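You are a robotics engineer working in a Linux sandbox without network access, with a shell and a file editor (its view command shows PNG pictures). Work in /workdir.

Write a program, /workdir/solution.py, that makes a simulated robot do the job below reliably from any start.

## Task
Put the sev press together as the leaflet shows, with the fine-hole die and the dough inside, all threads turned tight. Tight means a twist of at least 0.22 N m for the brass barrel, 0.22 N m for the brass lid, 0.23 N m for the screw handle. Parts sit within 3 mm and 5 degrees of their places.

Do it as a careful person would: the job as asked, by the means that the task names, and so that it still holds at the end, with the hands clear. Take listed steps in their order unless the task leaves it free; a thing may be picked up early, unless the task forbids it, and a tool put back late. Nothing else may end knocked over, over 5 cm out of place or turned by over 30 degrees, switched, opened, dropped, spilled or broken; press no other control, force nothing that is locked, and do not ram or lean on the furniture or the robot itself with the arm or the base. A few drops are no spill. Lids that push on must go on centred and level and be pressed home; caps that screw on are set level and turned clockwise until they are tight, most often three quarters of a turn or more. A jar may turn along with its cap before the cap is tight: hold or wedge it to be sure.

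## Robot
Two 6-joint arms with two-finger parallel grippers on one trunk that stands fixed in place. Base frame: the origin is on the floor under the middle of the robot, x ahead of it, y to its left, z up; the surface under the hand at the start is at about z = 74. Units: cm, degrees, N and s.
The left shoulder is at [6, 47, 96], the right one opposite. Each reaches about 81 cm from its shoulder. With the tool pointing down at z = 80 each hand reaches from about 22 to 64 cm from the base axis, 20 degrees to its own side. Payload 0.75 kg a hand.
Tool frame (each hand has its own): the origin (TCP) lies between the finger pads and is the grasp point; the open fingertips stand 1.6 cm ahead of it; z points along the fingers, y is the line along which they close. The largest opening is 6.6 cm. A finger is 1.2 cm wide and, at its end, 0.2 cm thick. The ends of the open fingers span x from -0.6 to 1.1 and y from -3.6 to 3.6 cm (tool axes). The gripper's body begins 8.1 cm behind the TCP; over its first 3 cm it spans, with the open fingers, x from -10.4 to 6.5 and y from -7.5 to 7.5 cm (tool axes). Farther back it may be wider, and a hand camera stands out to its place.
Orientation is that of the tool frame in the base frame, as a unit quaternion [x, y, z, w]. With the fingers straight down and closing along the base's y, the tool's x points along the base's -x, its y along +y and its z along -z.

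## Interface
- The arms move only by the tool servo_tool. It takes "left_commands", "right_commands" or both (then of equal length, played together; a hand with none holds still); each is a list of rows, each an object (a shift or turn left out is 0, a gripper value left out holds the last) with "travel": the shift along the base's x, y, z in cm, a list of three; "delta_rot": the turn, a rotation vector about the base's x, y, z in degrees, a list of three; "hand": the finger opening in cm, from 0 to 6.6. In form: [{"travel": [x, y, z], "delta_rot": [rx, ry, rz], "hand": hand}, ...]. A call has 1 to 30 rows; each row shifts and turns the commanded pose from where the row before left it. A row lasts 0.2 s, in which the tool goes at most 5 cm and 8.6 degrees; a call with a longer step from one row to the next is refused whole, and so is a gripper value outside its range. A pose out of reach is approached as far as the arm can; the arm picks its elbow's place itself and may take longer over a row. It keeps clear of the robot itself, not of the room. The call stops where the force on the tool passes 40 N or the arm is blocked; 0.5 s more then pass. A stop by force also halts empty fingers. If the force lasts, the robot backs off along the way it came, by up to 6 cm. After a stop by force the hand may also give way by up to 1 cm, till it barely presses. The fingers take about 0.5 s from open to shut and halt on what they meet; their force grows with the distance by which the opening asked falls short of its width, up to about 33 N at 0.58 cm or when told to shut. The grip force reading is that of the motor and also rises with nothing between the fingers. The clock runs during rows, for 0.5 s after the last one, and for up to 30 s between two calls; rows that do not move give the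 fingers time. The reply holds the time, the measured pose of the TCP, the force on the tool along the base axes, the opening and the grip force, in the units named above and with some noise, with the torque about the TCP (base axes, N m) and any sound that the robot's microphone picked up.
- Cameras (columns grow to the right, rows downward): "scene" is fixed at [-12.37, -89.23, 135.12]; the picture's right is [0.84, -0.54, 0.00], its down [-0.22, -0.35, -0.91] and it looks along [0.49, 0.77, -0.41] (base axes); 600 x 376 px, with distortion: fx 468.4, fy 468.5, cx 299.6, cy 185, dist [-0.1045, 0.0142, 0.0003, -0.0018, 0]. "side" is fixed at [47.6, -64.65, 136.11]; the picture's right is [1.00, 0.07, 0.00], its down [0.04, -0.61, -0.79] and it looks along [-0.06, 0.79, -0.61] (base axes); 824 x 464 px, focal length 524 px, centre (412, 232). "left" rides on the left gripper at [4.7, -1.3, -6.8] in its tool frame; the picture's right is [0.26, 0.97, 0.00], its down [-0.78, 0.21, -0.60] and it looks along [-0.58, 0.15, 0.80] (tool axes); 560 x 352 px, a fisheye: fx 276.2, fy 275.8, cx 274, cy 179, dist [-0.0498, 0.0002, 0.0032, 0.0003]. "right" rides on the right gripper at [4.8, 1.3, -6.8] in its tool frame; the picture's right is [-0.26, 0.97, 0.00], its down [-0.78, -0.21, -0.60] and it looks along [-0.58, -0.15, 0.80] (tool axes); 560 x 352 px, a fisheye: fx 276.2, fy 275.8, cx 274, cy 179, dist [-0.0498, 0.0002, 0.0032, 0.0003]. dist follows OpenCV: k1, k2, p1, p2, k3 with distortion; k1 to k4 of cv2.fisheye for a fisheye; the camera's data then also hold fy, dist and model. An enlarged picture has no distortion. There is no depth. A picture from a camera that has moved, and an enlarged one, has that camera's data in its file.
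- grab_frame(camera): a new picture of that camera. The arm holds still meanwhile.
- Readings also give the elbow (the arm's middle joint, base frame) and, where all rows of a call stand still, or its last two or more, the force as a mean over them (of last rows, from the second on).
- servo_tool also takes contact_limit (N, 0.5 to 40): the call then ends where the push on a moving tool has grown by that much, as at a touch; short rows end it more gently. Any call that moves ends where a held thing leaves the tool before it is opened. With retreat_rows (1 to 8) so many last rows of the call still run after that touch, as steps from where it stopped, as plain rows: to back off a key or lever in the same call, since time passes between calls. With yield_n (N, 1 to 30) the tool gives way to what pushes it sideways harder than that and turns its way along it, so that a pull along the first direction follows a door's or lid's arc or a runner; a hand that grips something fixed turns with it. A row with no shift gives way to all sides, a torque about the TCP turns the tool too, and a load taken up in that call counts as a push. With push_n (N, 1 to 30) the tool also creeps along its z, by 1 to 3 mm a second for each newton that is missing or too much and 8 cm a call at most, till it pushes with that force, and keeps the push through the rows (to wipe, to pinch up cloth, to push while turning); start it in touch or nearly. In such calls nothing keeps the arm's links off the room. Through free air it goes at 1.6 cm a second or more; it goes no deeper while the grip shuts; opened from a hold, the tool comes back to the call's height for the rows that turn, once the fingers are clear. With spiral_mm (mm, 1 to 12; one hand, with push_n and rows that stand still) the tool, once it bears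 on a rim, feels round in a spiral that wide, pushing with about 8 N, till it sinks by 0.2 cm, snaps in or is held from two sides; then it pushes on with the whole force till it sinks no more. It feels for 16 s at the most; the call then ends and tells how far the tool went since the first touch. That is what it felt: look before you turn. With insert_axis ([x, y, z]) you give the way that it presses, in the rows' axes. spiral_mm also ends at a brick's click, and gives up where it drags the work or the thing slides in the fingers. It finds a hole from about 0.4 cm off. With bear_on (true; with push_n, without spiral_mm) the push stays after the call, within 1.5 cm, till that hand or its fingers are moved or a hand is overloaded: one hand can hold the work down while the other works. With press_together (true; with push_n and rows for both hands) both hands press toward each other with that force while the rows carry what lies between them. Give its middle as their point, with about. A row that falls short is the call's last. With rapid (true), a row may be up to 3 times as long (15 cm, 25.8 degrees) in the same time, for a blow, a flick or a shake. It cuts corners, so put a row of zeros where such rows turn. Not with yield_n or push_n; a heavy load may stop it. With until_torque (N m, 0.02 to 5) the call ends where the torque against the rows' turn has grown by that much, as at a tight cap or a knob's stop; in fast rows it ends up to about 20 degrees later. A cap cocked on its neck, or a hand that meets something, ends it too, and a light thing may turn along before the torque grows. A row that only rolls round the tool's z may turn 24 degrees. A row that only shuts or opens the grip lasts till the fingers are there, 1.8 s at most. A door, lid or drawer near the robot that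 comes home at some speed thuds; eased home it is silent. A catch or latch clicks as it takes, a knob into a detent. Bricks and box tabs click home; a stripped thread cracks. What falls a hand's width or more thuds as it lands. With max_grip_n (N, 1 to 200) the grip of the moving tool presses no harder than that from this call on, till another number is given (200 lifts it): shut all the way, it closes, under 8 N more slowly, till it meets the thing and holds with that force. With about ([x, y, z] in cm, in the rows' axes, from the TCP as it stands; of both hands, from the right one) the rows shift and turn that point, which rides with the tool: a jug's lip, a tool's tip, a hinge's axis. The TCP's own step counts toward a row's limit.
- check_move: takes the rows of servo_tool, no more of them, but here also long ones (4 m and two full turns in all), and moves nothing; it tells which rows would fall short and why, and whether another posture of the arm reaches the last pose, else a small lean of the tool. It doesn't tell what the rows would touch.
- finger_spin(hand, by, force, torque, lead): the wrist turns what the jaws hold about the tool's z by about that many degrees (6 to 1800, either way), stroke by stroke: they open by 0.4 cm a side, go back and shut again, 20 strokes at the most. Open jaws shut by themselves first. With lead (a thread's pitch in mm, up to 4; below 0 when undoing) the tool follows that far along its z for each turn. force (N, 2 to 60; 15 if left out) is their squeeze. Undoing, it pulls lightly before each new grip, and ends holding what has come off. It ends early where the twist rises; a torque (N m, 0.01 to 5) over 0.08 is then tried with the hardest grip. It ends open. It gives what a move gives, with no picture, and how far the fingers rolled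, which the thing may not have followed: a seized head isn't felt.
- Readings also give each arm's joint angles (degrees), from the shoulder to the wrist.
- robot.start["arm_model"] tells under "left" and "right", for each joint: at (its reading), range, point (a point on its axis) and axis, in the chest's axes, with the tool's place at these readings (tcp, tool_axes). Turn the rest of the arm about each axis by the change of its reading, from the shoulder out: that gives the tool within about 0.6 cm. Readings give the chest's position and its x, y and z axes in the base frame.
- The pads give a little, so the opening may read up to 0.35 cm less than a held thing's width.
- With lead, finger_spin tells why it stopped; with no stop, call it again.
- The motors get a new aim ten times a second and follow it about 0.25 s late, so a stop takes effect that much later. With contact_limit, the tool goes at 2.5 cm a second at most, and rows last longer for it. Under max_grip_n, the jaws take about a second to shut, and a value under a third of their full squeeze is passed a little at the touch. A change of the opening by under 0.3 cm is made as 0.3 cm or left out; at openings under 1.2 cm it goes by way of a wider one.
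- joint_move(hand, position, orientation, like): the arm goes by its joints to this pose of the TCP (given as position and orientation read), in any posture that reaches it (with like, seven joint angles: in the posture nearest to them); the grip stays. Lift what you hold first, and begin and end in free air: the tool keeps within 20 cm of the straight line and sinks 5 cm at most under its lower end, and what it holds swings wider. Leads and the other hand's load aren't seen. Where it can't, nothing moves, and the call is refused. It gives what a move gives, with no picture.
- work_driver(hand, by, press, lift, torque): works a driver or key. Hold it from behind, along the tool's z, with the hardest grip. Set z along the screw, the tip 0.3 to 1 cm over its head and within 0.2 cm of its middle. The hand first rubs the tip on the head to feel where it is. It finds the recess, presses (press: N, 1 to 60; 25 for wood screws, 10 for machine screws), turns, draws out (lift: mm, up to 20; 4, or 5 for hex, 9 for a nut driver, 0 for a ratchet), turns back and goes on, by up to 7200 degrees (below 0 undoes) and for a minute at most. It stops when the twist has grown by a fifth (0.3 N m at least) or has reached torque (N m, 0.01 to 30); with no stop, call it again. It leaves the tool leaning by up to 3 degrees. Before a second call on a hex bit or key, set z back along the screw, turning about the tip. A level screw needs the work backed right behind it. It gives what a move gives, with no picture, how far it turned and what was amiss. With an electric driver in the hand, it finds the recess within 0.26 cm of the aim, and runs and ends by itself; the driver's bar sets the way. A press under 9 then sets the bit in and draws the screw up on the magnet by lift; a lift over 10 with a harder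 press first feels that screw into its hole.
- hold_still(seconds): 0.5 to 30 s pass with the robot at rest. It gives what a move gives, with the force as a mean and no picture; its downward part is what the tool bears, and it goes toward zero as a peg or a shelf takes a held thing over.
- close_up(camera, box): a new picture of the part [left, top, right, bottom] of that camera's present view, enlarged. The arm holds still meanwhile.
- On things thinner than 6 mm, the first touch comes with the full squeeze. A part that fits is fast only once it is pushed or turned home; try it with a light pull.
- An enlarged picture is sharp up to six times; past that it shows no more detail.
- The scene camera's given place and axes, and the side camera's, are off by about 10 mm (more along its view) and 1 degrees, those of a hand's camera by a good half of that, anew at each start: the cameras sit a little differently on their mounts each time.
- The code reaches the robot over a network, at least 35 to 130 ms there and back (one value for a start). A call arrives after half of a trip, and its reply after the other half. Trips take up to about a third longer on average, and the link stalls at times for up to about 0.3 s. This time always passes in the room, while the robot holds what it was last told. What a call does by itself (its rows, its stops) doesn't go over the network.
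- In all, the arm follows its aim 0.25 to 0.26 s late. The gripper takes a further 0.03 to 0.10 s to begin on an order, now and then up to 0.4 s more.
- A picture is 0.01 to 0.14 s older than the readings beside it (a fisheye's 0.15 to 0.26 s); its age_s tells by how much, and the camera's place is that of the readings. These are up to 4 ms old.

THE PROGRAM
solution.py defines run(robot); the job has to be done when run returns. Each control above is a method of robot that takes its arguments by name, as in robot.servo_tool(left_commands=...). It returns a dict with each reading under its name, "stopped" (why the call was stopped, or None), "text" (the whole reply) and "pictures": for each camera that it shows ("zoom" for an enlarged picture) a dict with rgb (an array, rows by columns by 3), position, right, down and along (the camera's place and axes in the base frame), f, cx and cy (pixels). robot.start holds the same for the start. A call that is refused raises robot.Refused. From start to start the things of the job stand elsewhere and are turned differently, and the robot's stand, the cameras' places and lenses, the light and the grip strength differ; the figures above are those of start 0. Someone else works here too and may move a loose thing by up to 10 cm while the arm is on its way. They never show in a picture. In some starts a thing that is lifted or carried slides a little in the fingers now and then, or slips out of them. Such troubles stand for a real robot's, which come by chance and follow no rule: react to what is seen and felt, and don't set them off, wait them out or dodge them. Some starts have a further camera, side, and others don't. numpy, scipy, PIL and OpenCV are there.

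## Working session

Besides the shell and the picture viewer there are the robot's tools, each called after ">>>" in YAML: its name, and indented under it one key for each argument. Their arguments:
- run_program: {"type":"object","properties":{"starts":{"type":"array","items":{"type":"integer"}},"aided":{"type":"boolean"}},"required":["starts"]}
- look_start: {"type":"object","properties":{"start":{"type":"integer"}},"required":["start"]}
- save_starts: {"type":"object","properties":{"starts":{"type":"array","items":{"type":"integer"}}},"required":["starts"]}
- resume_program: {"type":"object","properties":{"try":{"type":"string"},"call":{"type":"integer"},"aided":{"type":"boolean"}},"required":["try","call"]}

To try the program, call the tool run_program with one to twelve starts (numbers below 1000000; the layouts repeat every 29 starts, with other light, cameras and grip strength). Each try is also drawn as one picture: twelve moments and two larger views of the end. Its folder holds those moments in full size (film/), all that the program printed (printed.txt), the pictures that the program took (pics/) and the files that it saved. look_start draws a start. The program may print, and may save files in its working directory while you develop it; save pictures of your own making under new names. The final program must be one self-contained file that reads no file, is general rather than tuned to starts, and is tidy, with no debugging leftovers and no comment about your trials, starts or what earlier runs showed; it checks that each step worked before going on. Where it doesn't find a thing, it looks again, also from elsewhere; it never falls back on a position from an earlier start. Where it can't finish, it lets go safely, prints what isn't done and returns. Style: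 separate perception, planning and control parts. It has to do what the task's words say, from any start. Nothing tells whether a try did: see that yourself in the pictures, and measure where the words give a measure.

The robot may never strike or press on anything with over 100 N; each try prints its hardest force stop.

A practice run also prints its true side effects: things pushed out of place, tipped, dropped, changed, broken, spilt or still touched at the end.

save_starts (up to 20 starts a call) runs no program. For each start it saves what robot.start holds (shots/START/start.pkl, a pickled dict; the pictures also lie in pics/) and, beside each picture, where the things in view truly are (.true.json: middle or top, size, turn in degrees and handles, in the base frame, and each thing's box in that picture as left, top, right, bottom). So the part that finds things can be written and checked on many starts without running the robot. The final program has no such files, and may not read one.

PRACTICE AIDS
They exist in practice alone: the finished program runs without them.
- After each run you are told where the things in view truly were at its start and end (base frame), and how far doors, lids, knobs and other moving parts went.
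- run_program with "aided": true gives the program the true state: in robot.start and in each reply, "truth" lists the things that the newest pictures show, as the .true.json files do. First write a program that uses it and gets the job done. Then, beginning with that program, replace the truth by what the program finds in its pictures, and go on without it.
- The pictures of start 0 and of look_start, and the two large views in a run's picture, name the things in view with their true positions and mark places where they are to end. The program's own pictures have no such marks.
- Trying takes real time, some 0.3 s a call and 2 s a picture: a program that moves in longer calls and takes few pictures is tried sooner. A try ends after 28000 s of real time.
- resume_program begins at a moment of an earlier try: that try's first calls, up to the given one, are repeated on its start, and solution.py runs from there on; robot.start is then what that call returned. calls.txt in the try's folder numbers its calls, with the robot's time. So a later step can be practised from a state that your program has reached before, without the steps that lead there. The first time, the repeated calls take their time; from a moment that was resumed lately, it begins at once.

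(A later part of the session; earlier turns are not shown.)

```bash
cd /workdir; cat src/h_task.py
```

```text
from g_control import *  # DEV

# ======================================================================================
# The job: survey the table, then bring each part to the press in the leaflet's order.
# ======================================================================================

# Where each hand looks at first: the offset from the stand (ahead, to its own side), the distance,
# the lean of the view (outward, sideways) and the roll of the wrist.
SURVEY = ((0, 0, 30, 25, 0, 0), (0, 0, 28, 20, 20, 100), (-12, 12, 28, 5, 0, 140), (0, 25, 30, 0, 0, 60),
          (-8, 40, 28, 0, 0, 0), (14, 38, 30, 25, 0, -40), (12, 18, 28, 25, 0, -90), (0, 25, 28, -20, 0, -150),
          (0, 0, 28, 20, -20, -100), (0, 0, 38, 45, 0, -20))
# Offsets from the stand of the places at which a lost thing is looked for.
SWEEP = ((0, 0), (-14, -12), (-14, 12), (-10, -32), (10, -20), (10, -42), (-10, 32), (10, 20), (10, 42), (-6, -54), (-6, 54))
SOMEWHERE = Shape(Lathe([(0, 0), (13, 0), (13, 7), (0, 7)], []))
SIDES = {'left': 1, 'right': -1}
FIRST_TOUCH = 0.15   # N m at which a thread that is turned quickly begins to bind


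class GiveUp(Exception):
    """The job can't go on."""


class Mishap(Exception):
    """A step went wrong; it can be tried again after another look."""


class Grasp:
    """A part in a hand. place is its pose in the tool's frame."""

    def __init__(self, arm, name, hold):
        self.arm, self.name, self.hold, self.part = arm, name, hold, PARTS[name]
        self.place, self.width = inverse(hold.tool), arm.opening

    @property
    def pose(self):
        return self.arm.tool @ self.place

    @property
    def foot(self):
        return self.place[:3, 3]

    @property
    def holding(self):
        return self.arm.opening > self.width - min(0.5, 0.5 * self.width) and not self.arm.emptied

    def tool_for(self, place):
        return place @ inverse(self.place)

    def easiest(self, places, terrain):
        """The index of that one of the places to which the part is best brought as it is held, or None."""
        cost = strain(self.arm.chain, self.tool_for(places), self.hold, terrain, 3.0, 2.5)
        return int(cost.argmin()) if np.isfinite(cost).any() else None

    def outline(self):
        """Points on the hand and the part, and the room that each should have."""
        points, needs = hand_points(self.hold.width)
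        skin = carry(self.place, KINDS[self.name].shape.skin)
        return np.vstack([points, skin]), np.r_[needs, np.full(len(skin), 0.2)]

    def confirm(self):
        if not self.holding:
            raise Mishap(f'the {self.name} left the fingers')


class Job:
    def __init__(self, robot):
        self.arms = {side: Arm(robot, side) for side in SIDES}
        self.chains = {side: arm.chain for side, arm in self.arms.items()}
        self.scene = Scene()
        self.active = None    # the arm that is out over the table
        self.grasp = None
        self.last_seen = {}
        self.done = []
        self.note = lambda *a, **k: None  # DEV

    def terrain(self):
        """All that is known to be in the way, and the ground round where a lost part was last seen."""
        known = [*self.scene.things, *self.scene.seated, self.grasp and self.grasp.name]
        lost = [(SOMEWHERE, upright((*point[:2], TABLE))) for name, point in self.last_seen.items() if name not in known]
        return Terrain(self.scene.shapes() + lost)

    def nearest(self, point):
        return sorted(self.arms.values(), key=lambda arm: norm(arm.chain.shoulder - point))

    # ---------------------------------------------------------------------------- moving about

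    def travel(self, arm, q, terrain):
        """Take an arm to a posture, over all that is in the way. The other arm makes room first."""
        if self.active not in (None, arm):
            self.park(self.active, terrain)
        self.active = arm
        outline = self.grasp.outline() if self.grasp else hand_points(OPEN)
        path = route(arm.chain, arm.q, q, terrain, *outline) if np.isfinite(q).all() else None
        if path is None:
            raise Mishap(f'the {arm.side} arm found no way')
        if not arm.follow(path, 0.7 if self.grasp else 1.0):
            raise Mishap(f'the {arm.side} arm was stopped on its way')

    def park(self, arm, terrain):
        self.active = arm
        self.travel(arm, arm.chain.solve(pose((30, 47 * SIDES[arm.side], 104), DOWN)), terrain)
        self.active = None

    def view_of(self, arm, target, distance, terrain, lean=15, aside=0, roll=None):
        """Look at a point from about this direction; gives the view, or None if the arm can't."""
        q, eyes = viewpoints(arm.calibration, target, distance, terrain, *hand_points(OPEN))
        if not len(q):
            return None
        out = unit((target - arm.chain.shoulder) * [1, 1, 0])
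        ray = turn(lean * np.cross(out, Z) + aside * SIDES[arm.side] * out) @ -Z
        off = np.degrees(np.arccos(np.clip(unit(target - eyes[:, :3, 3]) @ ray, -1, 1)))
        cost = off / 15 + np.abs(q[:, 5] - (arm.q[5] if roll is None else roll)) / 30
        if arm.opening < OPEN - 0.3:
            arm.grip(OPEN)
        try:
            self.travel(arm, q[cost.argmin()], terrain)
        except Mishap:
            return None
        return arm.look()

    # ---------------------------------------------------------------------------- looking

    def spot_stand(self):
        """The rough place of the stand, from high over the near part of the table."""
        bare = Terrain([])
        self.park(self.arms['right'], bare)
        for side, place in (('left', (33, 12, 104)), ('left', (36, 25, 104)), ('right', (33, -12, 104)), ('right', (36, -25, 104))):
            arm = self.arms[side]
            self.travel(arm, arm.chain.solve(pose(place, DOWN)), bare)
            ground = square((47, 0), (25, 40))
            found = Evidence([arm.look()], ground, np.full(ground.shape[:2], TABLE), (0.9,)).candidates(KINDS['stand'], 1)
            if found and found[0][0] > 0.3:
                return found[0][1][:3, 3] + 1.2 * Z
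        raise GiveUp('the stand was not found')

    def survey(self):
        """Learn the arms' errors and find all things."""
        for _ in range(3):
            stand = self.spot_stand()
            terrain = Terrain([(Shape(Block((-25, -60, 0), (20, 60, 8))), upright((*stand[:2], TABLE))),
                               (Shape(Block((0, -30, 0), (3, 30, 33))), pose((stand[0] + 14, stand[1], TABLE), turn(33 * Y)))])
            views = [self.view_of(self.arms[side], stand + (ahead, out * sign, 0), distance, terrain, *how)
                     for side, sign in SIDES.items() for ahead, out, distance, *how in SURVEY]
            views = [view for view in views if view]
            self.note('survey views', views=views)  # DEV
            if self.scene.calibrate(views, stand):
                self.scene.find([*PARTS, 'star die'], views, self.scene.place('stand')[:3, 3], (26, 58))
                return
        raise GiveUp('the stand was not seen well enough')

    def look_round(self, point):
        """Views of the table round a point, from three sides."""
        terrain, target = self.terrain(), np.r_[point[:2], TABLE + 2]
        for arm in self.nearest(target):
            views = [self.view_of(arm, target, 28, terrain, *how) for how in ((5, 0), (25, 28), (25, -28))]
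            if sum(view is not None for view in views) > 1:
                return [view for view in views if view]
        return []

    def search(self, name):
        """Look for a thing round the place where it was last seen, then all over the table."""
        stand = self.scene.place('stand')[:2, 3]
        points = [self.last_seen[name][:2]] * (name in self.last_seen)
        if points and norm(points[0] - stand) < 7:
            self.scene.seated[name] = seats(PARTS[name])[0]
            if self.accept(name) or name in self.scene.things:
                return
        near = points[0] if points else stand + (0, 25 if name in ('dish', 'yoke', 'die') else -25)
        for point in points + sorted((stand + offset for offset in SWEEP), key=lambda point: norm(point - near)):
            views = self.look_round(point)
            found = views and self.scene.find([name], views, point, 20)
            self.note('search', what=name, point=point, found=found, views=views)  # DEV
            if found:
                return
        raise GiveUp(f'the {name} was not found')

    def lose(self, name, point):
        """Forget where a thing is, but for a point to begin the search at."""
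        self.scene.things.pop(name, None)
        self.scene.seated.pop(name, None)
        self.last_seen[name] = point

    def sight_grasp(self, view):
        grasp = self.grasp
        place = self.scene.sight_held(grasp.name, view, grasp.place, grasp.hold.pinch)
        if place is not None:
            grasp.place = place
        self.note('held', grasp=grasp, view=view, score=self.scene.scores['held'])  # DEV
        return place is not None

    # ---------------------------------------------------------------------------- taking and leaving

    def close_on(self, name, hold):
        arm = self.active
        arm.grip(0, PARTS[name].force)
        self.note('gripped', opening=arm.opening, width=hold.width)  # DEV
        if not max(hold.width - 0.6, 0.5 * hold.width) < arm.opening < hold.width + 0.4:
            raise Mishap(f'the {name} is not in the fingers')
        return Grasp(arm, name, hold)

    def take(self, name, move):
        """Grip a loose part and lift it."""
        arm, hold, scene = self.arms[move.side], move.hold, self.scene
        tool = inverse(scene.place(name)) @ move.tool
        try:
            self.travel(arm, arm.chain.solve(move.tool @ pose(-5 * Z)), self.terrain())
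            self.reach_for(name, hold, tool)
            self.grasp = self.close_on(name, hold)
        finally:
            self.lose(name, scene.place(name)[:3, 3])
        arm.glide(shifted(arm.tool, 3 * Z), 0.3)
        self.grasp.confirm()
        self.sight_grasp(arm.look())

    def reach_for(self, name, hold, tool):
        """Bring the open fingers round a loose part, looking at it on the way. tool is their pose in its frame."""
        arm, scene = self.active, self.scene
        arm.grip(hold.opening)
        for gap in (2.0, 0.0):
            view = arm.look()
            seen = scene.check(name, view)
            self.note('check', name=name, view=view, score=scene.scores[name])  # DEV
            if gap and not seen:
                raise Mishap(f'the {name} is not where it was')
            goal = scene.place(name) @ tool @ pose(-gap * Z)
            if not arm.glide(goal, 0.3):
                raise Mishap(f'the {name} could not be reached')
            arm.settle(goal, hold.pinch, 0.15 if gap else 0.1)
        self.note('at grip', miss=carry(inverse(goal), carry(arm.tool, hold.pinch)) - hold.pinch)  # DEV

    def release(self, opening, back=5.0):
        arm, self.grasp = self.active, None
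        arm.relax()
        arm.grip(opening)
        if not arm.glide(arm.tool @ pose(-back * Z), 0.3) and not arm.stopped:
            arm.glide(shifted(arm.tool, 0.6 * back * Z), 0.3)

    def put_down(self, spots):
        """Leave the held part on the table, at one of these spots."""
        grasp, terrain = self.grasp, self.terrain()
        arm, places = grasp.arm, (spots[:, None] @ grasp.part.spins).reshape(-1, 4, 4)
        index = grasp.easiest(places, terrain)
        if index is None:
            raise Mishap(f'the {grasp.name} can not be put down there')
        place = places[index]
        self.travel(arm, arm.chain.solve(grasp.tool_for(shifted(place, 2.5 * Z))), terrain)
        self.sight_grasp(arm.look())
        arm.glide(grasp.tool_for(shifted(place, 0.8 * Z)), 0.2)
        arm.settle(grasp.tool_for(shifted(place, 0.8 * Z)), grasp.foot, 0.3)
        grasp.confirm()
        arm.bear([grasp.tool_for(shifted(place, height * Z)) for height in (0.5, 0.2, 0, -0.2)], (-Z, grasp.foot))
        self.note('put down', grasp=grasp, height=grasp.pose[2, 3] - place[2, 3])  # DEV
        self.scene.things[grasp.name] = Estimate(shifted(place, (grasp.pose - place)[:3, 3] * [1, 1, 0]))
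        self.release(grasp.hold.opening)

    # ---------------------------------------------------------------------------- into the press

    def hover(self, seat, height):
        """Hold the part at this height over its seat, and look at both."""
        grasp, scene = self.grasp, self.scene
        goal = grasp.tool_for(shifted(scene.place('stand') @ seat, height * Z))
        if not grasp.arm.glide(goal, 0.2):
            raise Mishap(f'the {grasp.name} could not be brought over its place')
        grasp.arm.settle(goal, grasp.foot, 0.15)
        grasp.confirm()
        view = grasp.arm.look()
        self.sight_grasp(view)
        seen = scene.sight_press(view, (KINDS[grasp.name].shape, Estimate(grasp.pose)))
        self.note('press', grasp=grasp, view=view, score=scene.scores['stand'])  # DEV
        return seen

    def lower(self, seat):
        """Lower the part into its place, feeling round for the way in where it catches. Tells whether it went in."""
        grasp = self.grasp
        arm, part, place = grasp.arm, grasp.part, self.scene.place('stand') @ seat

        def height():
            return grasp.pose[2, 3] - place[2, 3]

        def over(level, offset=(0, 0, 0)):
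            return grasp.tool_for(shifted(place, offset + level * Z))

        miss = arm.settle(over(part.entry + 0.5), grasp.foot, 0.06)
        self.note('lined up', grasp=grasp, miss=miss)  # DEV
        arm.bear([over(level) for level in np.arange(height() - 0.3, part.release - 0.45, -0.25)], ((0, 0, 0), grasp.foot))
        self.note('lowered', grasp=grasp, height=height())  # DEV
        for radius in (0.25, 0.45) if part.firm else (0.12,):
            if height() < part.release + 0.15 or not grasp.holding:
                break
            level = max(height() - 0.5, part.release - 0.3)
            ring = [radius * min(1, a / 120, (720 - a) / 120) * heading(a) for a in range(40, 721, 40)]
            arm.bear([over(level, offset) for offset in ring], (-1.5 * Z * part.firm, grasp.foot))
            if height() > part.release + 0.15:
                arm.bear([over(part.release - 0.3)], (-1.0 * Z, grasp.foot))
            self.note('wiggled', grasp=grasp, height=height())  # DEV
        grasp.confirm()
        return height() < part.release + min(0.35, 0.55 * (part.entry - part.release))

    def insert(self):
        """Bring the held part to its place in the press and leave it there."""
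        grasp, scene, terrain = self.grasp, self.scene, self.terrain()
        arm, part, options = grasp.arm, grasp.part, seats(grasp.part)
        index = grasp.easiest(shifted(scene.place('stand'), (part.release + 0.15) * Z) @ options, terrain)
        if index is None:
            raise Mishap(f'the {grasp.name} can not be put in as it is held')
        seat = options[index]
        self.travel(arm, arm.chain.solve(grasp.tool_for(shifted(scene.place('stand') @ seat, (part.clear + 1.8) * Z))), terrain)
        if not any([self.hover(seat, part.clear + 1.8), self.hover(seat, part.entry + 0.9)]):
            raise Mishap('the press is not where it was')
        for _ in range(4):
            self.hover(seat, part.entry + 0.55)
            if self.lower(seat):
                scene.seated[grasp.name] = seat
                self.release(grasp.hold.opening)
                return
            arm.relax()
            self.hover(seat, part.entry + 0.9)
        raise Mishap(f'the {grasp.name} would not go in')

    def inspect(self, name):
        """Look at a part that was left in the press. Tells whether it is in its place, and where else it showed."""
        scene, seat, astray = self.scene, self.scene.seated[name], None
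        target = carry(scene.place(name), KINDS[name].shape.corners[:, 2].max() * Z)
        arm = self.active or self.nearest(target)[0]
        for lean, aside in ((0, 0), (15, 15), (15, -15)) if name == 'dough' else ((45, 0), (35, 35), (35, -35)):
            view = self.view_of(arm, target, 20, self.terrain(), lean, aside)
            if view is None:
                continue
            place = (seat if scene.dough_inside(view) else None) if name == 'dough' else scene.sight_seated(name, view)
            self.note('inspect', name=name, view=view, score=scene.scores[name], off=None if place is None else place[:3, 3] - seat[:3, 3], lean=None if place is None else angle(place[:3, 2], Z))  # DEV
            if place is None:
                continue
            off = carry(place, KINDS[name].middle) - carry(seat, KINDS[name].middle)
            if norm(off[:2]) < 0.25 and abs(off[2]) < 0.3 and angle(place[:3, 2], Z) < 4:
                scene.seated[name] = upright(seat[:3, 3], bearing(place[:3, 0])) if name == 'handle' else seat
                return True, None
            astray = place
        return False, astray

    def accept(self, name):
        """Tells whether a part that was left in the press is in its place. If not, it counts as loose again."""
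        good, astray = self.inspect(name)
        if not good:
            self.lose(name, self.scene.place(name)[:3, 3])
        if astray is not None:
            self.scene.things[name] = Estimate(self.scene.place('stand') @ astray)
        return good

    # ---------------------------------------------------------------------------- threads

    def sight_screwed(self, name):
        """Bring the press, and the way in which the handle points, up to date."""
        view = self.active.look()
        if name == 'handle':
            estimate, score = self.scene.polish(name, self.scene.place(name), [view], [0.15, 0.15, 0.2, 0.5, 0.5, 25], 12)
            if score > 0.3:
                yaw = bearing((inverse(self.scene.place('stand')) @ estimate.pose)[:3, 0])
                self.scene.seated[name] = upright(self.scene.seated[name][:3, 3], yaw)
        seen = self.scene.sight_press(view)
        self.note('screwed', name=name, view=view, score=self.scene.scores['stand'])  # DEV
        return seen

    def grip_screwed(self, name, move):
        arm, scene = self.arms[move.side], self.scene
        self.travel(arm, arm.chain.solve(move.tool @ pose(-BACK_OFF * Z)), self.terrain())
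        if abs(arm.opening - move.hold.opening) > 0.3:
            arm.grip(move.hold.opening)
        tool = inverse(scene.place(name)) @ move.tool
        if not self.sight_screwed(name):
            raise Mishap('the press is not where it was')
        goal = scene.place(name) @ tool
        if not arm.glide(goal, 0.3):
            raise Mishap(f'the {name} could not be reached')
        arm.settle(goal, move.hold.pinch, 0.15)
        return self.close_on(name, move.hold)

    def twist(self, grasp, arc, step, torque):
        """Turn a screwed part clockwise in one go, by the arc at most. Gives how far the hand went, and whether
        the torque stopped it."""
        arm, scene, pitch = grasp.arm, self.scene, grasp.part.thread.pitch
        arm.relax()
        start, axis = arm.tool, scene.place(grasp.name)[:3, 3]
        centring = (axis - carry(start, grasp.hold.pinch)) * [1, 1, 0]
        arc = min(arc, 28 * step)
        tools = [shifted(turned(shifted(start, centring * min(1, a / 45)), -a * Z, axis), -a / 360 * pitch * Z)
                 for a in np.linspace(0, arc, int(arc / step) + 2)[1:]]
        arm.bear(tools, (-2 * Z, grasp.foot), rest=0, until_torque=torque)
        went = wrap(-turn_vector(arm.tool @ inverse(start))[2] - arc / 2) + arc / 2
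        scene.seated[grasp.name] = scene.seated[grasp.name] @ upright(-went / 360 * pitch * Z, -went)
        self.note('twist', arc=arc, went=went, stop=arm.bound, M=arm.torque, F=arm.force, z=carry(arm.tool, grasp.hold.pinch)[2] - TABLE)  # DEV
        return went, arm.bound

    def screw(self, name):
        """Turn a part down its thread, stroke by stroke, till it has twice withstood the full torque."""
        part, thread = PARTS[name], PARTS[name].thread
        stops = 0
        for _ in range(60):
            planned = plan_stroke(self.chains, self.scene, name, self.active and self.active.side)
            if planned is None:
                raise Mishap(f'the {name} can not be reached for turning')
            move, arc = planned
            self.note('stroke', side=move.side, tilt=move.hold.tilt, arc=arc)  # DEV
            grasp = self.grip_screwed(name, move)
            for _ in range(12):
                if arc < 5 or stops > 2 or not grasp.holding:
                    break
                if stops:
                    went, bound = self.twist(grasp, min(arc, 45), 2.0, thread.torque)
                else:
                    went, bound = self.twist(grasp, arc, 7 / (1 - move.hold.tilt / 40), FIRST_TOUCH)
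                arc, stops = arc - went, stops + 1 if bound else stops * (went < 30)
            self.release(move.hold.opening, BACK_OFF)
            if name == 'handle':
                self.sight_screwed(name)
            turns = (part.seat - self.scene.seated[name][2, 3]) / thread.pitch
            if stops > 2 and turns > 0.6 * thread.turns:
                break
            if turns > thread.turns + 1.2:
                print(f'The {name} turns on past the end of its thread.')
                break
            stops *= stops < 3
        else:
            raise Mishap(f'the {name} did not come tight')
        self.note('tight', turns=turns)  # DEV
        yaw = bearing(self.scene.seated[name][:3, 0])
        self.scene.seated[name] = upright((part.seat - thread.turns * thread.pitch) * Z, yaw)

    # ---------------------------------------------------------------------------- the whole job

    def recover(self, name):
        """After a mishap: free the hand, and find the press again."""
        scene, grasp, arm = self.scene, self.grasp, self.active
        if grasp and grasp.holding:
            try:
                arm.relax()
                arm.glide(shifted(arm.tool, 3 * Z), 0.2)
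                self.sight_grasp(arm.look())
                self.put_down(free_spots(scene, name, self.terrain()))
            except Mishap as mishap:
                print(f'Also, {mishap}.')
        if self.grasp:
            self.lose(name, arm.tool[:3, 3])
        if arm:
            self.release(min(OPEN, arm.opening + 2.2 * (arm.opening < 1 or bool(self.grasp) or name in scene.seated)), 4.0)
        views = self.look_round(scene.place('stand')[:3, 3])
        if not (views and scene.find_press(views)):
            raise GiveUp('the press was not found again')

    def bring(self, name, shunned):
        """Bring a loose part into the press, or to a spot on its way there."""
        move = plan_move(self.chains, self.scene, name, shunned)
        if move is None:
            self.lose(name, self.scene.place(name)[:3, 3])
            raise Mishap(f'there is no way to take the {name}')
        self.note('move', side=move.side, tilt=move.hold.tilt, hop=move.spot is not None, cost=move.cost)  # DEV
        shunned.append((move.side, move.hold))
        self.take(name, move)
        if move.spot is not None:
            return self.put_down(move.spot[None])
        self.insert()
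        if not self.accept(name):
            raise Mishap(f'the {name} is not in its place')

    def tighten(self, name):
        self.screw(name)
        good, astray = self.inspect(name)
        if not good:
            if astray is not None:
                self.scene.seated[name][2, 3] = min(astray[2, 3], PARTS[name].seat)
            raise Mishap(f'the {name} is not seen to be down')

    def install(self, name):
        scene, shunned = self.scene, []
        for _ in range(14):
            try:
                if name in scene.things:
                    self.bring(name, shunned)
                elif name not in scene.seated:
                    self.search(name)
                if name in scene.seated:
                    if PARTS[name].thread:
                        self.tighten(name)
                    return self.done.append(name)
            except Mishap as mishap:
                print(f'Trying again: {mishap}.')
                self.recover(name)
        raise GiveUp(f'the {name} could not be fitted')

    def stand_clear(self):
        for arm in [self.active] * bool(self.active):
            try:
                self.park(arm, self.terrain())
            except Mishap:
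                arm.glide(arm.tool @ pose(-6 * Z), 0.3)

    def run(self):
        try:
            self.survey()
            for name in PARTS:
                if name not in self.scene.things:
                    self.search(name)
            for name in PARTS:
                self.install(name)
        except (GiveUp, Mishap) as reason:
            print(f'Giving up: {reason}.')
        self.stand_clear()
        left = [name for name in PARTS if name not in self.done]
        print('Not done: ' + ', '.join(left) + '.' if left else 'The press is put together.')


def run(robot):
    Job(robot).run()
```

```bash
cd /workdir; cat src/f_plan.py
```

```text
from e_scene import *  # DEV

# ======================================================================================
# Planning: room for the hand, routes, places to look from and ways to hold a part.
# ======================================================================================

OPEN = 6.6
DOWN = np.diag([-1.0, 1.0, -1.0])
FREE_SIGHT = unit([0.0, -0.25, 1.0])   # a ray of the hand camera that passes clear of the fingers


def _skin(low, high, step):
    """Points on the faces of a box."""
    axes = [np.linspace(a, b, int(abs(b - a) / step) + 2) for a, b in zip(low, high)]
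    points = np.stack(np.meshgrid(*axes), -1).reshape(-1, 3)
    return points[((points == low) | (points == high)).any(1)]


HAND_BODY = np.vstack([_skin((-3.5, -7.5, -12), (3.2, 7.5, -8.1), 1.8), _skin((3.2, -2.8, -9), (6.5, 2.8, -6), 1.8),
                       _skin((-11.5, -2.8, -16), (-3.5, 2.8, -8.6), 2.2), _skin((-3, -3, -23), (3, 3, -12), 3.0)])


def hand_points(opening, shut_to=None):
    """Points on the hand, and the room that each should have. With shut_to, the fingers' whole sweep."""
    fingers = []
    for z in (1.6, 1.1, 0.5, -0.2, -1.0, -2.0, -3.5, -5.0, -6.5):
        left, right, thick = finger_section(z)
        inner = (opening if shut_to is None else shut_to) / 2
        for y in np.linspace(inner, opening / 2 + thick, 2 if shut_to is None else 3):
            fingers += [(x, side * y, z) for x in np.linspace(left, right, 3 if z > 0 else 5) for side in (-1, 1)]
    points = np.vstack([fingers, HAND_BODY])
    return points, np.interp(points[:, 2], (-8, -2, 1.6), (1.0, 0.45, 0.2))


class Terrain:
    """The height of what stands on the table, and how much room points have over and beside it."""

    CELL, CORNER, CELLS = 0.25, np.array([0.0, -85.0]), (400, 680)
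    ROOMS = (0.0, 0.25, 0.5, 1.0, 2.0, 3.0)

    def __init__(self, things):
        self.height = np.full(self.CELLS, TABLE, np.float32)
        for shape, place in [(PLATFORM, STANDING), *things]:
            corners = carry(place, shape.corners)
            low, high = self._cells(corners.min(0) - 0.3), self._cells(corners.max(0) + 0.3)
            span = np.s_[low[0]:high[0] + 1, low[1]:high[1] + 1]
            ground = np.mgrid[span].transpose(1, 2, 0) * self.CELL + self.CORNER
            self.height[span] = np.fmax(self.height[span], np.fmax.reduce(shape.heights(place, ground)))
        discs = [cv2.getStructuringElement(cv2.MORPH_ELLIPSE, (2 * round(room / self.CELL) + 1,) * 2) for room in self.ROOMS]
        self.grown = np.stack([cv2.dilate(self.height, disc) for disc in discs], -1)

    def _cells(self, points):
        return np.clip(np.round((points[..., :2] - self.CORNER) / self.CELL), 0, np.array(self.CELLS) - 1).astype(int)

    def under(self, points):
        cells = self._cells(np.asarray(points))
        return self.height[cells[..., 0], cells[..., 1]]

    def room(self, points):
        cells = self._cells(points)
        return np.minimum(points[..., 2:].astype(np.float32) - self.grown[cells[..., 0], cells[..., 1]], self.ROOMS).max(-1)

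    def spare(self, chain, q, points, needs):
        """The least room, beyond what it needs, of any point of the hand or the forearm in each posture."""
        tool, joints, _ = chain.links(q)
        world = points @ np.swapaxes(tool[..., :3, :3], -1, -2) + tool[..., None, :3, 3]
        forearm = joints[..., 2:3, :] + np.linspace(0, 1, 8)[:, None] * (joints[..., 3:4, :] - joints[..., 2:3, :])
        return np.minimum((self.room(world) - needs).min(-1), self.room(forearm - 3 * Z).min(-1) - 1)


def straight(chain, start, goal):
    """The joint angles along a straight move between two poses, or None if it leaves the arm's range."""
    shift, spin = goal[:3, 3] - start[:3, 3], turn_vector(goal @ inverse(start))
    shares = np.linspace(0, 1, int(max(norm(shift) / 0.7, norm(spin) / 3)) + 2)[1:]
    path = chain.solve(np.array([pose(start[:3, 3] + s * shift, turn(s * spin) @ start[:3, :3]) for s in shares]))
    sound = chain.margin(path).min() > -6 and (len(path) < 2 or np.abs(np.diff(path, axis=0)).max() < 60)
    return path if sound else None


def route(chain, start, goal, terrain, points, needs):
    """A path of joint angles that keeps clear of the terrain, as low as it can; None if there is none."""
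    def raised(q, by):
        tool = chain.forward(q)
        wrist = chain.links(q - by * np.eye(6)[1])[1][3]
        lifted = chain.solve(pose(wrist + chain.hand * tool[:3, 2], tool[:3, :3]))
        return lifted if chain.margin(lifted) > -4 and np.abs(lifted - q).max() < 70 else q - by * np.eye(6)[1]

    ends = terrain.spare(chain, np.array([start, goal]), points, needs)
    lifts = sorted(((a, b) for a in (0, 4, 8, 14, 22, 32) for b in (0, 4, 8, 14, 22, 32)), key=sum)
    for first, last in lifts:
        marks = [start, raised(start, first), raised(goal, last), goal]
        path = np.vstack([np.linspace(a, b, int(np.abs(b - a).max() / 1.5) + 2)[1:] for a, b in zip(marks, marks[1:])])
        away = [np.abs(path - end).max(1) * 0.12 + spare - 0.3 for end, spare in zip((start, goal), ends)]
        if (terrain.spare(chain, path, points, needs) >= np.minimum(np.minimum(*away), 1.2)).all():
            return path
    return None


def viewpoints(calibration, target, distance, terrain, points, needs):
    """Postures in which the hand camera sees the target from above, with the camera's poses."""
    chain = calibration.chain
    back = inverse(calibration.mount)
    tools = []
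    for lean, around in [(0, 0)] + [(lean, a) for lean in (15, 30, 45, 58) for a in range(0, 360, 30)]:
        ray = turn(lean * heading(around)) @ -Z
        axes = turn(swing(FREE_SIGHT, ray))
        tools += [pose(target - distance * ray, turn(roll * ray) @ axes) @ back for roll in range(0, 360, 30)]
    q = chain.solve(np.array(tools))
    q = q[chain.margin(q) > 8]
    q = q[terrain.spare(chain, q, points, needs) > 1.5]
    return q, chain.forward(q) @ calibration.mount


class Hold:
    """A way to hold a part: the tool's pose in the part's frame. The pads meet at `point`, `bite` behind their
    tips and `aside` off their middle; they close along the y of `axes`, and the tool leans by `tilt` about that
    line, camera up."""

    def __init__(self, point, width, tilt, bite, axes=np.eye(3), aside=0.0, dislike=0.0):
        self.pinch = np.array([0.25 + aside, 0, 1.6 - bite])
        self.tool = pose(point, axes @ turn(tilt * Y) @ DOWN) @ pose(-self.pinch)
        self.width, self.tilt, self.opening = width, tilt, min(OPEN, width + 2.2)
        self.dislike = dislike + (abs(tilt) / 45) ** 1.5 * (1 if tilt > 0 else 2.5)


def _shallow(floor, width, tilt, yaw=0):
    """A hold on a low rim, near the fingers' lowest corner, which comes down to the height `floor`."""
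    aside = -0.3 * float(np.clip(tilt / 24, -1, 1))
    height = floor + 0.35 * math.cos(math.radians(tilt)) + (0.65 - abs(aside)) * abs(math.sin(math.radians(tilt)))
    return Hold(height * Z, width, tilt, 0.35, turn(yaw * Z), aside)


def _spins(step, flip_at=None):
    spins = [upright((0, 0, 0), spin) for spin in range(0, 360, step)]
    return np.array(spins + [pose(2 * flip_at * Z, turn(180 * X)) @ spin for spin in spins if flip_at])


class Thread:
    """A part's thread: its turns and pitch, the torque to tighten it with, and the holds by which it is turned."""

    def __init__(self, turns, pitch, torque, height, width, bite):
        self.turns, self.pitch, self.torque = turns, pitch, torque
        self.holds = [Hold(height * Z, width, tilt, bite) for tilt in range(0, -80, -12)]


class Part:
    """How a part is handled. seat: the height over the stand's foot at which it comes to rest. Over that: release,
    where the fingers may leave it; entry, where it meets the press; clear, where it may move sideways.
    spins: turns that leave it the same. firm: whether it can be rubbed along a rim without swinging in the grip."""

    def __init__(self, seat, release, entry, clear, holds, spins=_spins(15), force=200, thread=None, firm=True):
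        self.seat, self.release, self.entry, self.clear = seat, release, entry, clear
        self.holds, self.spins, self.force, self.thread, self.firm = holds, spins, force, thread, firm


LEANS = (-30, -15, 0, 12, 24, 36, 48)
STEEP = (-90, -75, -60, -45, 60, 75, 90, 105)
PARTS = {
    'dish': Part(1.2, 0.0, 0.4, 5.4, [Hold((0, 5.62, 2.0), 0.2, tilt, 0.55, turn(-14 * X) @ turn(flip * Z))
                                      for tilt in (-24, -12, 0, 12, 24) for flip in (0, 180)]),
    'yoke': Part(4.42, 0.0, 1.95, 1.95, [_shallow(1.35, 5.44, tilt, yaw) for tilt in LEANS for yaw in range(0, 180, 15)],
                 _spins(180)),
    'die': Part(6.3, 0.2, 0.55, 0.55, [_shallow(0.5, 4.96, tilt) for tilt in LEANS]),
    'barrel': Part(6.1, 0.0, 0.75, 1.6, [Hold(5.4 * Z, 5.48, tilt, 0.9) for tilt in LEANS + STEEP],
                   thread=Thread(3, 0.15, 0.32, 7.0, 5.48, 0.9)),
    'dough': Part(6.5, 5.2, 7.75, 7.75, [Hold(height * Z, 4.2, tilt, 0.7, dislike=dislike) for tilt in LEANS + STEEP
                                         for height, dislike in ((4.3, 0), (3.5, 0.6))], _spins(15, 2.8), force=4),
    'piston': Part(12.1, 0.9, 2.15, 2.15, [Hold(2.6 * Z, 1.38, tilt, 0.6) for tilt in (*LEANS, 60)]),
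    'lid': Part(13.68, 0.0, 0.6, 1.8, [Hold(3.0 * Z, 2.94, tilt, 0.8) for tilt in (*LEANS, 60)],
                thread=Thread(3, 0.15, 0.25, 2.9, 2.94, 0.8)),
    'handle': Part(16.45, 0.0, 0.75, 0.75, [Hold(3.7 * Z, 0.9, tilt, 0.5, turn(yaw * Z)) for yaw in (70, 90, 110)
                                            for tilt in (54, 66, 78, 90, 102, -66, -78, -90)], _spins(180),
                   thread=Thread(4, 0.2, 0.35, BAR_Z, 2.4, 0.7), firm=False),
}


def strain(chain, tools, hold, terrain, back=5.0, lift=4.0):
    """How awkward each of these tool poses is to come to, to work at and to leave; inf where it can't be done."""
    shape, tools = tools.shape[:-2], tools.reshape(-1, 4, 4)
    result = np.full(len(tools), np.inf)
    poses = np.stack([tools, tools, tools])
    poses[1, :, :3, 3] -= back * tools[:, :3, 2]
    poses[2, :, 2, 3] += lift
    q = chain.solve(poses)
    margin = chain.margin(q).min(0)
    able = np.flatnonzero((margin > 0) & (tools[:, 2, 2] < 0.1) & (np.abs(q - q[0]).max((0, 2)) < 45))
    points, needs = hand_points(hold.opening, hold.width)
    for batch in np.array_split(able, len(able) // 400 + 1):
        spare = terrain.spare(chain, q[:2, batch], points, needs).min(0)
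        cost = np.exp(-margin[batch] / 8) * 2 + np.exp(-np.maximum(spare, 0) / 0.25) + np.abs(q[0, batch, 3]) / 120
        result[batch] = np.where(spare >= 0, cost, np.inf)
    return result.reshape(shape)


def best_holds(chain, part, places, terrain):
    """Each row of places holds poses of a part that are as good as each other. For each row and each hold:
    the least strain, and the tool's pose for it."""
    tools = places[:, :, None] @ np.array([hold.tool for hold in part.holds])
    cost = strain(chain, tools, part.holds[0], terrain)
    best = cost.argmin(1)[:, None]
    return np.take_along_axis(cost, best, 1)[:, 0], np.take_along_axis(tools, best[..., None, None], 1)[:, 0]


def seats(part):
    """The poses, in the stand's frame, in which a part may come to rest in the press."""
    return pose(part.seat * Z) @ (_spins(15) if part.thread else part.spins)


def free_spots(scene, name, terrain):
    """Poses in which the part can be left on level ground among the boards."""
    kind, centre = KINDS[name], scene.place('stand')[:3, 3]
    spots = []
    for rest, period in kind.rests:
        for yaw in range(0, max(period, 1), 45):
            place = upright((0, 0, 0), yaw) @ rest
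            outline = carry(place, kind.shape.skin)[:, :2]
            outline = np.vstack([outline / 2, outline + 1.5 * unit(outline)])
            for offset in itertools.product(np.arange(-14, 11, 3), np.arange(-45, 46, 3)):
                point = centre[:2] + offset
                ground = terrain.under(outline + point)
                apart = all(norm(point - other) > 5 for _, other in spots[-12:])
                if np.ptp(ground) < 0.3 and ground.max() < TABLE + 1.3 and apart and scene.on_table(outline + point):
                    spots.append((shifted(place, (*point, np.median(ground))), point))
    return np.array([place for place, _ in spots]).reshape(-1, 4, 4)


class Move:
    """One trip of a part in one hand: to the press, or to a spot from which it can be taken in a better way."""

    def __init__(self, side, hold, tool, spot=None):
        self.side, self.hold, self.tool, self.spot = side, hold, tool, spot


HOP = 3.0   # the strain that putting a part down and taking it again is worth


def plan_move(chains, scene, name, shunned=()):
    """The next move on a part's easiest way to the press, or None. Holds that are shunned cost more."""
    part, sides, stand = PARTS[name], list(chains), scene.place('stand')
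    terrain = Terrain(scene.shapes([name]))

    def reach(places):
        return zip(*(best_holds(chains[side], part, places, terrain) for side in sides))

    picks, tools = reach((scene.place(name) @ part.spins)[None])
    picks = np.array(picks)[:, 0] + [[1.5 * shunned.count((side, hold)) for hold in part.holds] for side in sides]
    finals = np.array(next(reach((shifted(stand, (part.release + 0.15) * Z) @ seats(part))[None])))[:, 0]
    finals += [hold.dislike for hold in part.holds]
    total, spots = (picks + finals)[:, None], []
    if total.min() > finals.min() + HOP + 2:
        spots = free_spots(scene, name, terrain)
    if len(spots):
        via = np.array(next(reach(spots[:, None] @ part.spins)))
        onward = (via + finals[:, None]).min((0, 2))
        onward = np.minimum(onward, (via + (via + onward[:, None]).min(1, keepdims=True)).min((0, 2)) + HOP)
        way = sum(np.linalg.norm((spots - end)[:, :2, 3], axis=1) for end in (scene.place(name), stand))
        total = np.concatenate([total, picks[:, None] + via + (onward + way / 60)[:, None] + HOP], 1)
    if np.isinf(total.min()):
        return None
    side, spot, hold = np.unravel_index(total.argmin(), total.shape)
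    move = Move(sides[side], part.holds[hold], tools[side][0, hold], spots[spot - 1] if spot else None)
    move.cost = total.min()  # DEV
    return move


ARC_STEP = 10
BACK_OFF = 3.5   # how far the hand draws back between two strokes


def plan_stroke(chains, scene, name, last_side):
    """The move that grips a screwed part so that it can be turned farthest clockwise, and that arc; or None."""
    holds, terrain = PARTS[name].thread.holds, Terrain(scene.shapes([name]))
    tools = (scene.place(name) @ _spins(ARC_STEP))[:, None] @ np.array([hold.tool for hold in holds])
    off_bar = np.abs(wrap(np.arange(0, 360, ARC_STEP), 180))[:, None] * (name == 'handle')
    tilts = np.abs([hold.tilt for hold in holds])
    allowed = off_bar <= np.interp(tilts, (24, 72), (20, 0))
    best, top = None, -np.inf
    for side, chain in chains.items():
        cost, q = strain(chain, tools, holds[0], terrain, BACK_OFF, 0.5), chain.solve(tools)
        passable = np.isfinite(cost + np.roll(cost, 1, 0)) & (np.abs(q - np.roll(q, 1, 0)).max(-1) < 3 * ARC_STEP)
        going = np.cumprod([np.roll(passable, step, 0) for step in range(30)], axis=0)
        gains = going * [np.roll(1 - 0.3 * np.minimum(cost, 3), step, 0) for step in range(30)]
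        worth = gains.sum(0) / 4 - tilts / 50 - off_bar / 40 - 1.5 * (side != last_side)
        worth[~allowed | (going.sum(0) < 2)] = -np.inf
        yaw, hold = np.unravel_index(worth.argmax(), worth.shape)
        if worth[yaw, hold] > top:
            top, best = worth[yaw, hold], (Move(side, holds[hold], tools[yaw, hold]), ARC_STEP * going[:, yaw, hold].sum())
    return best
```

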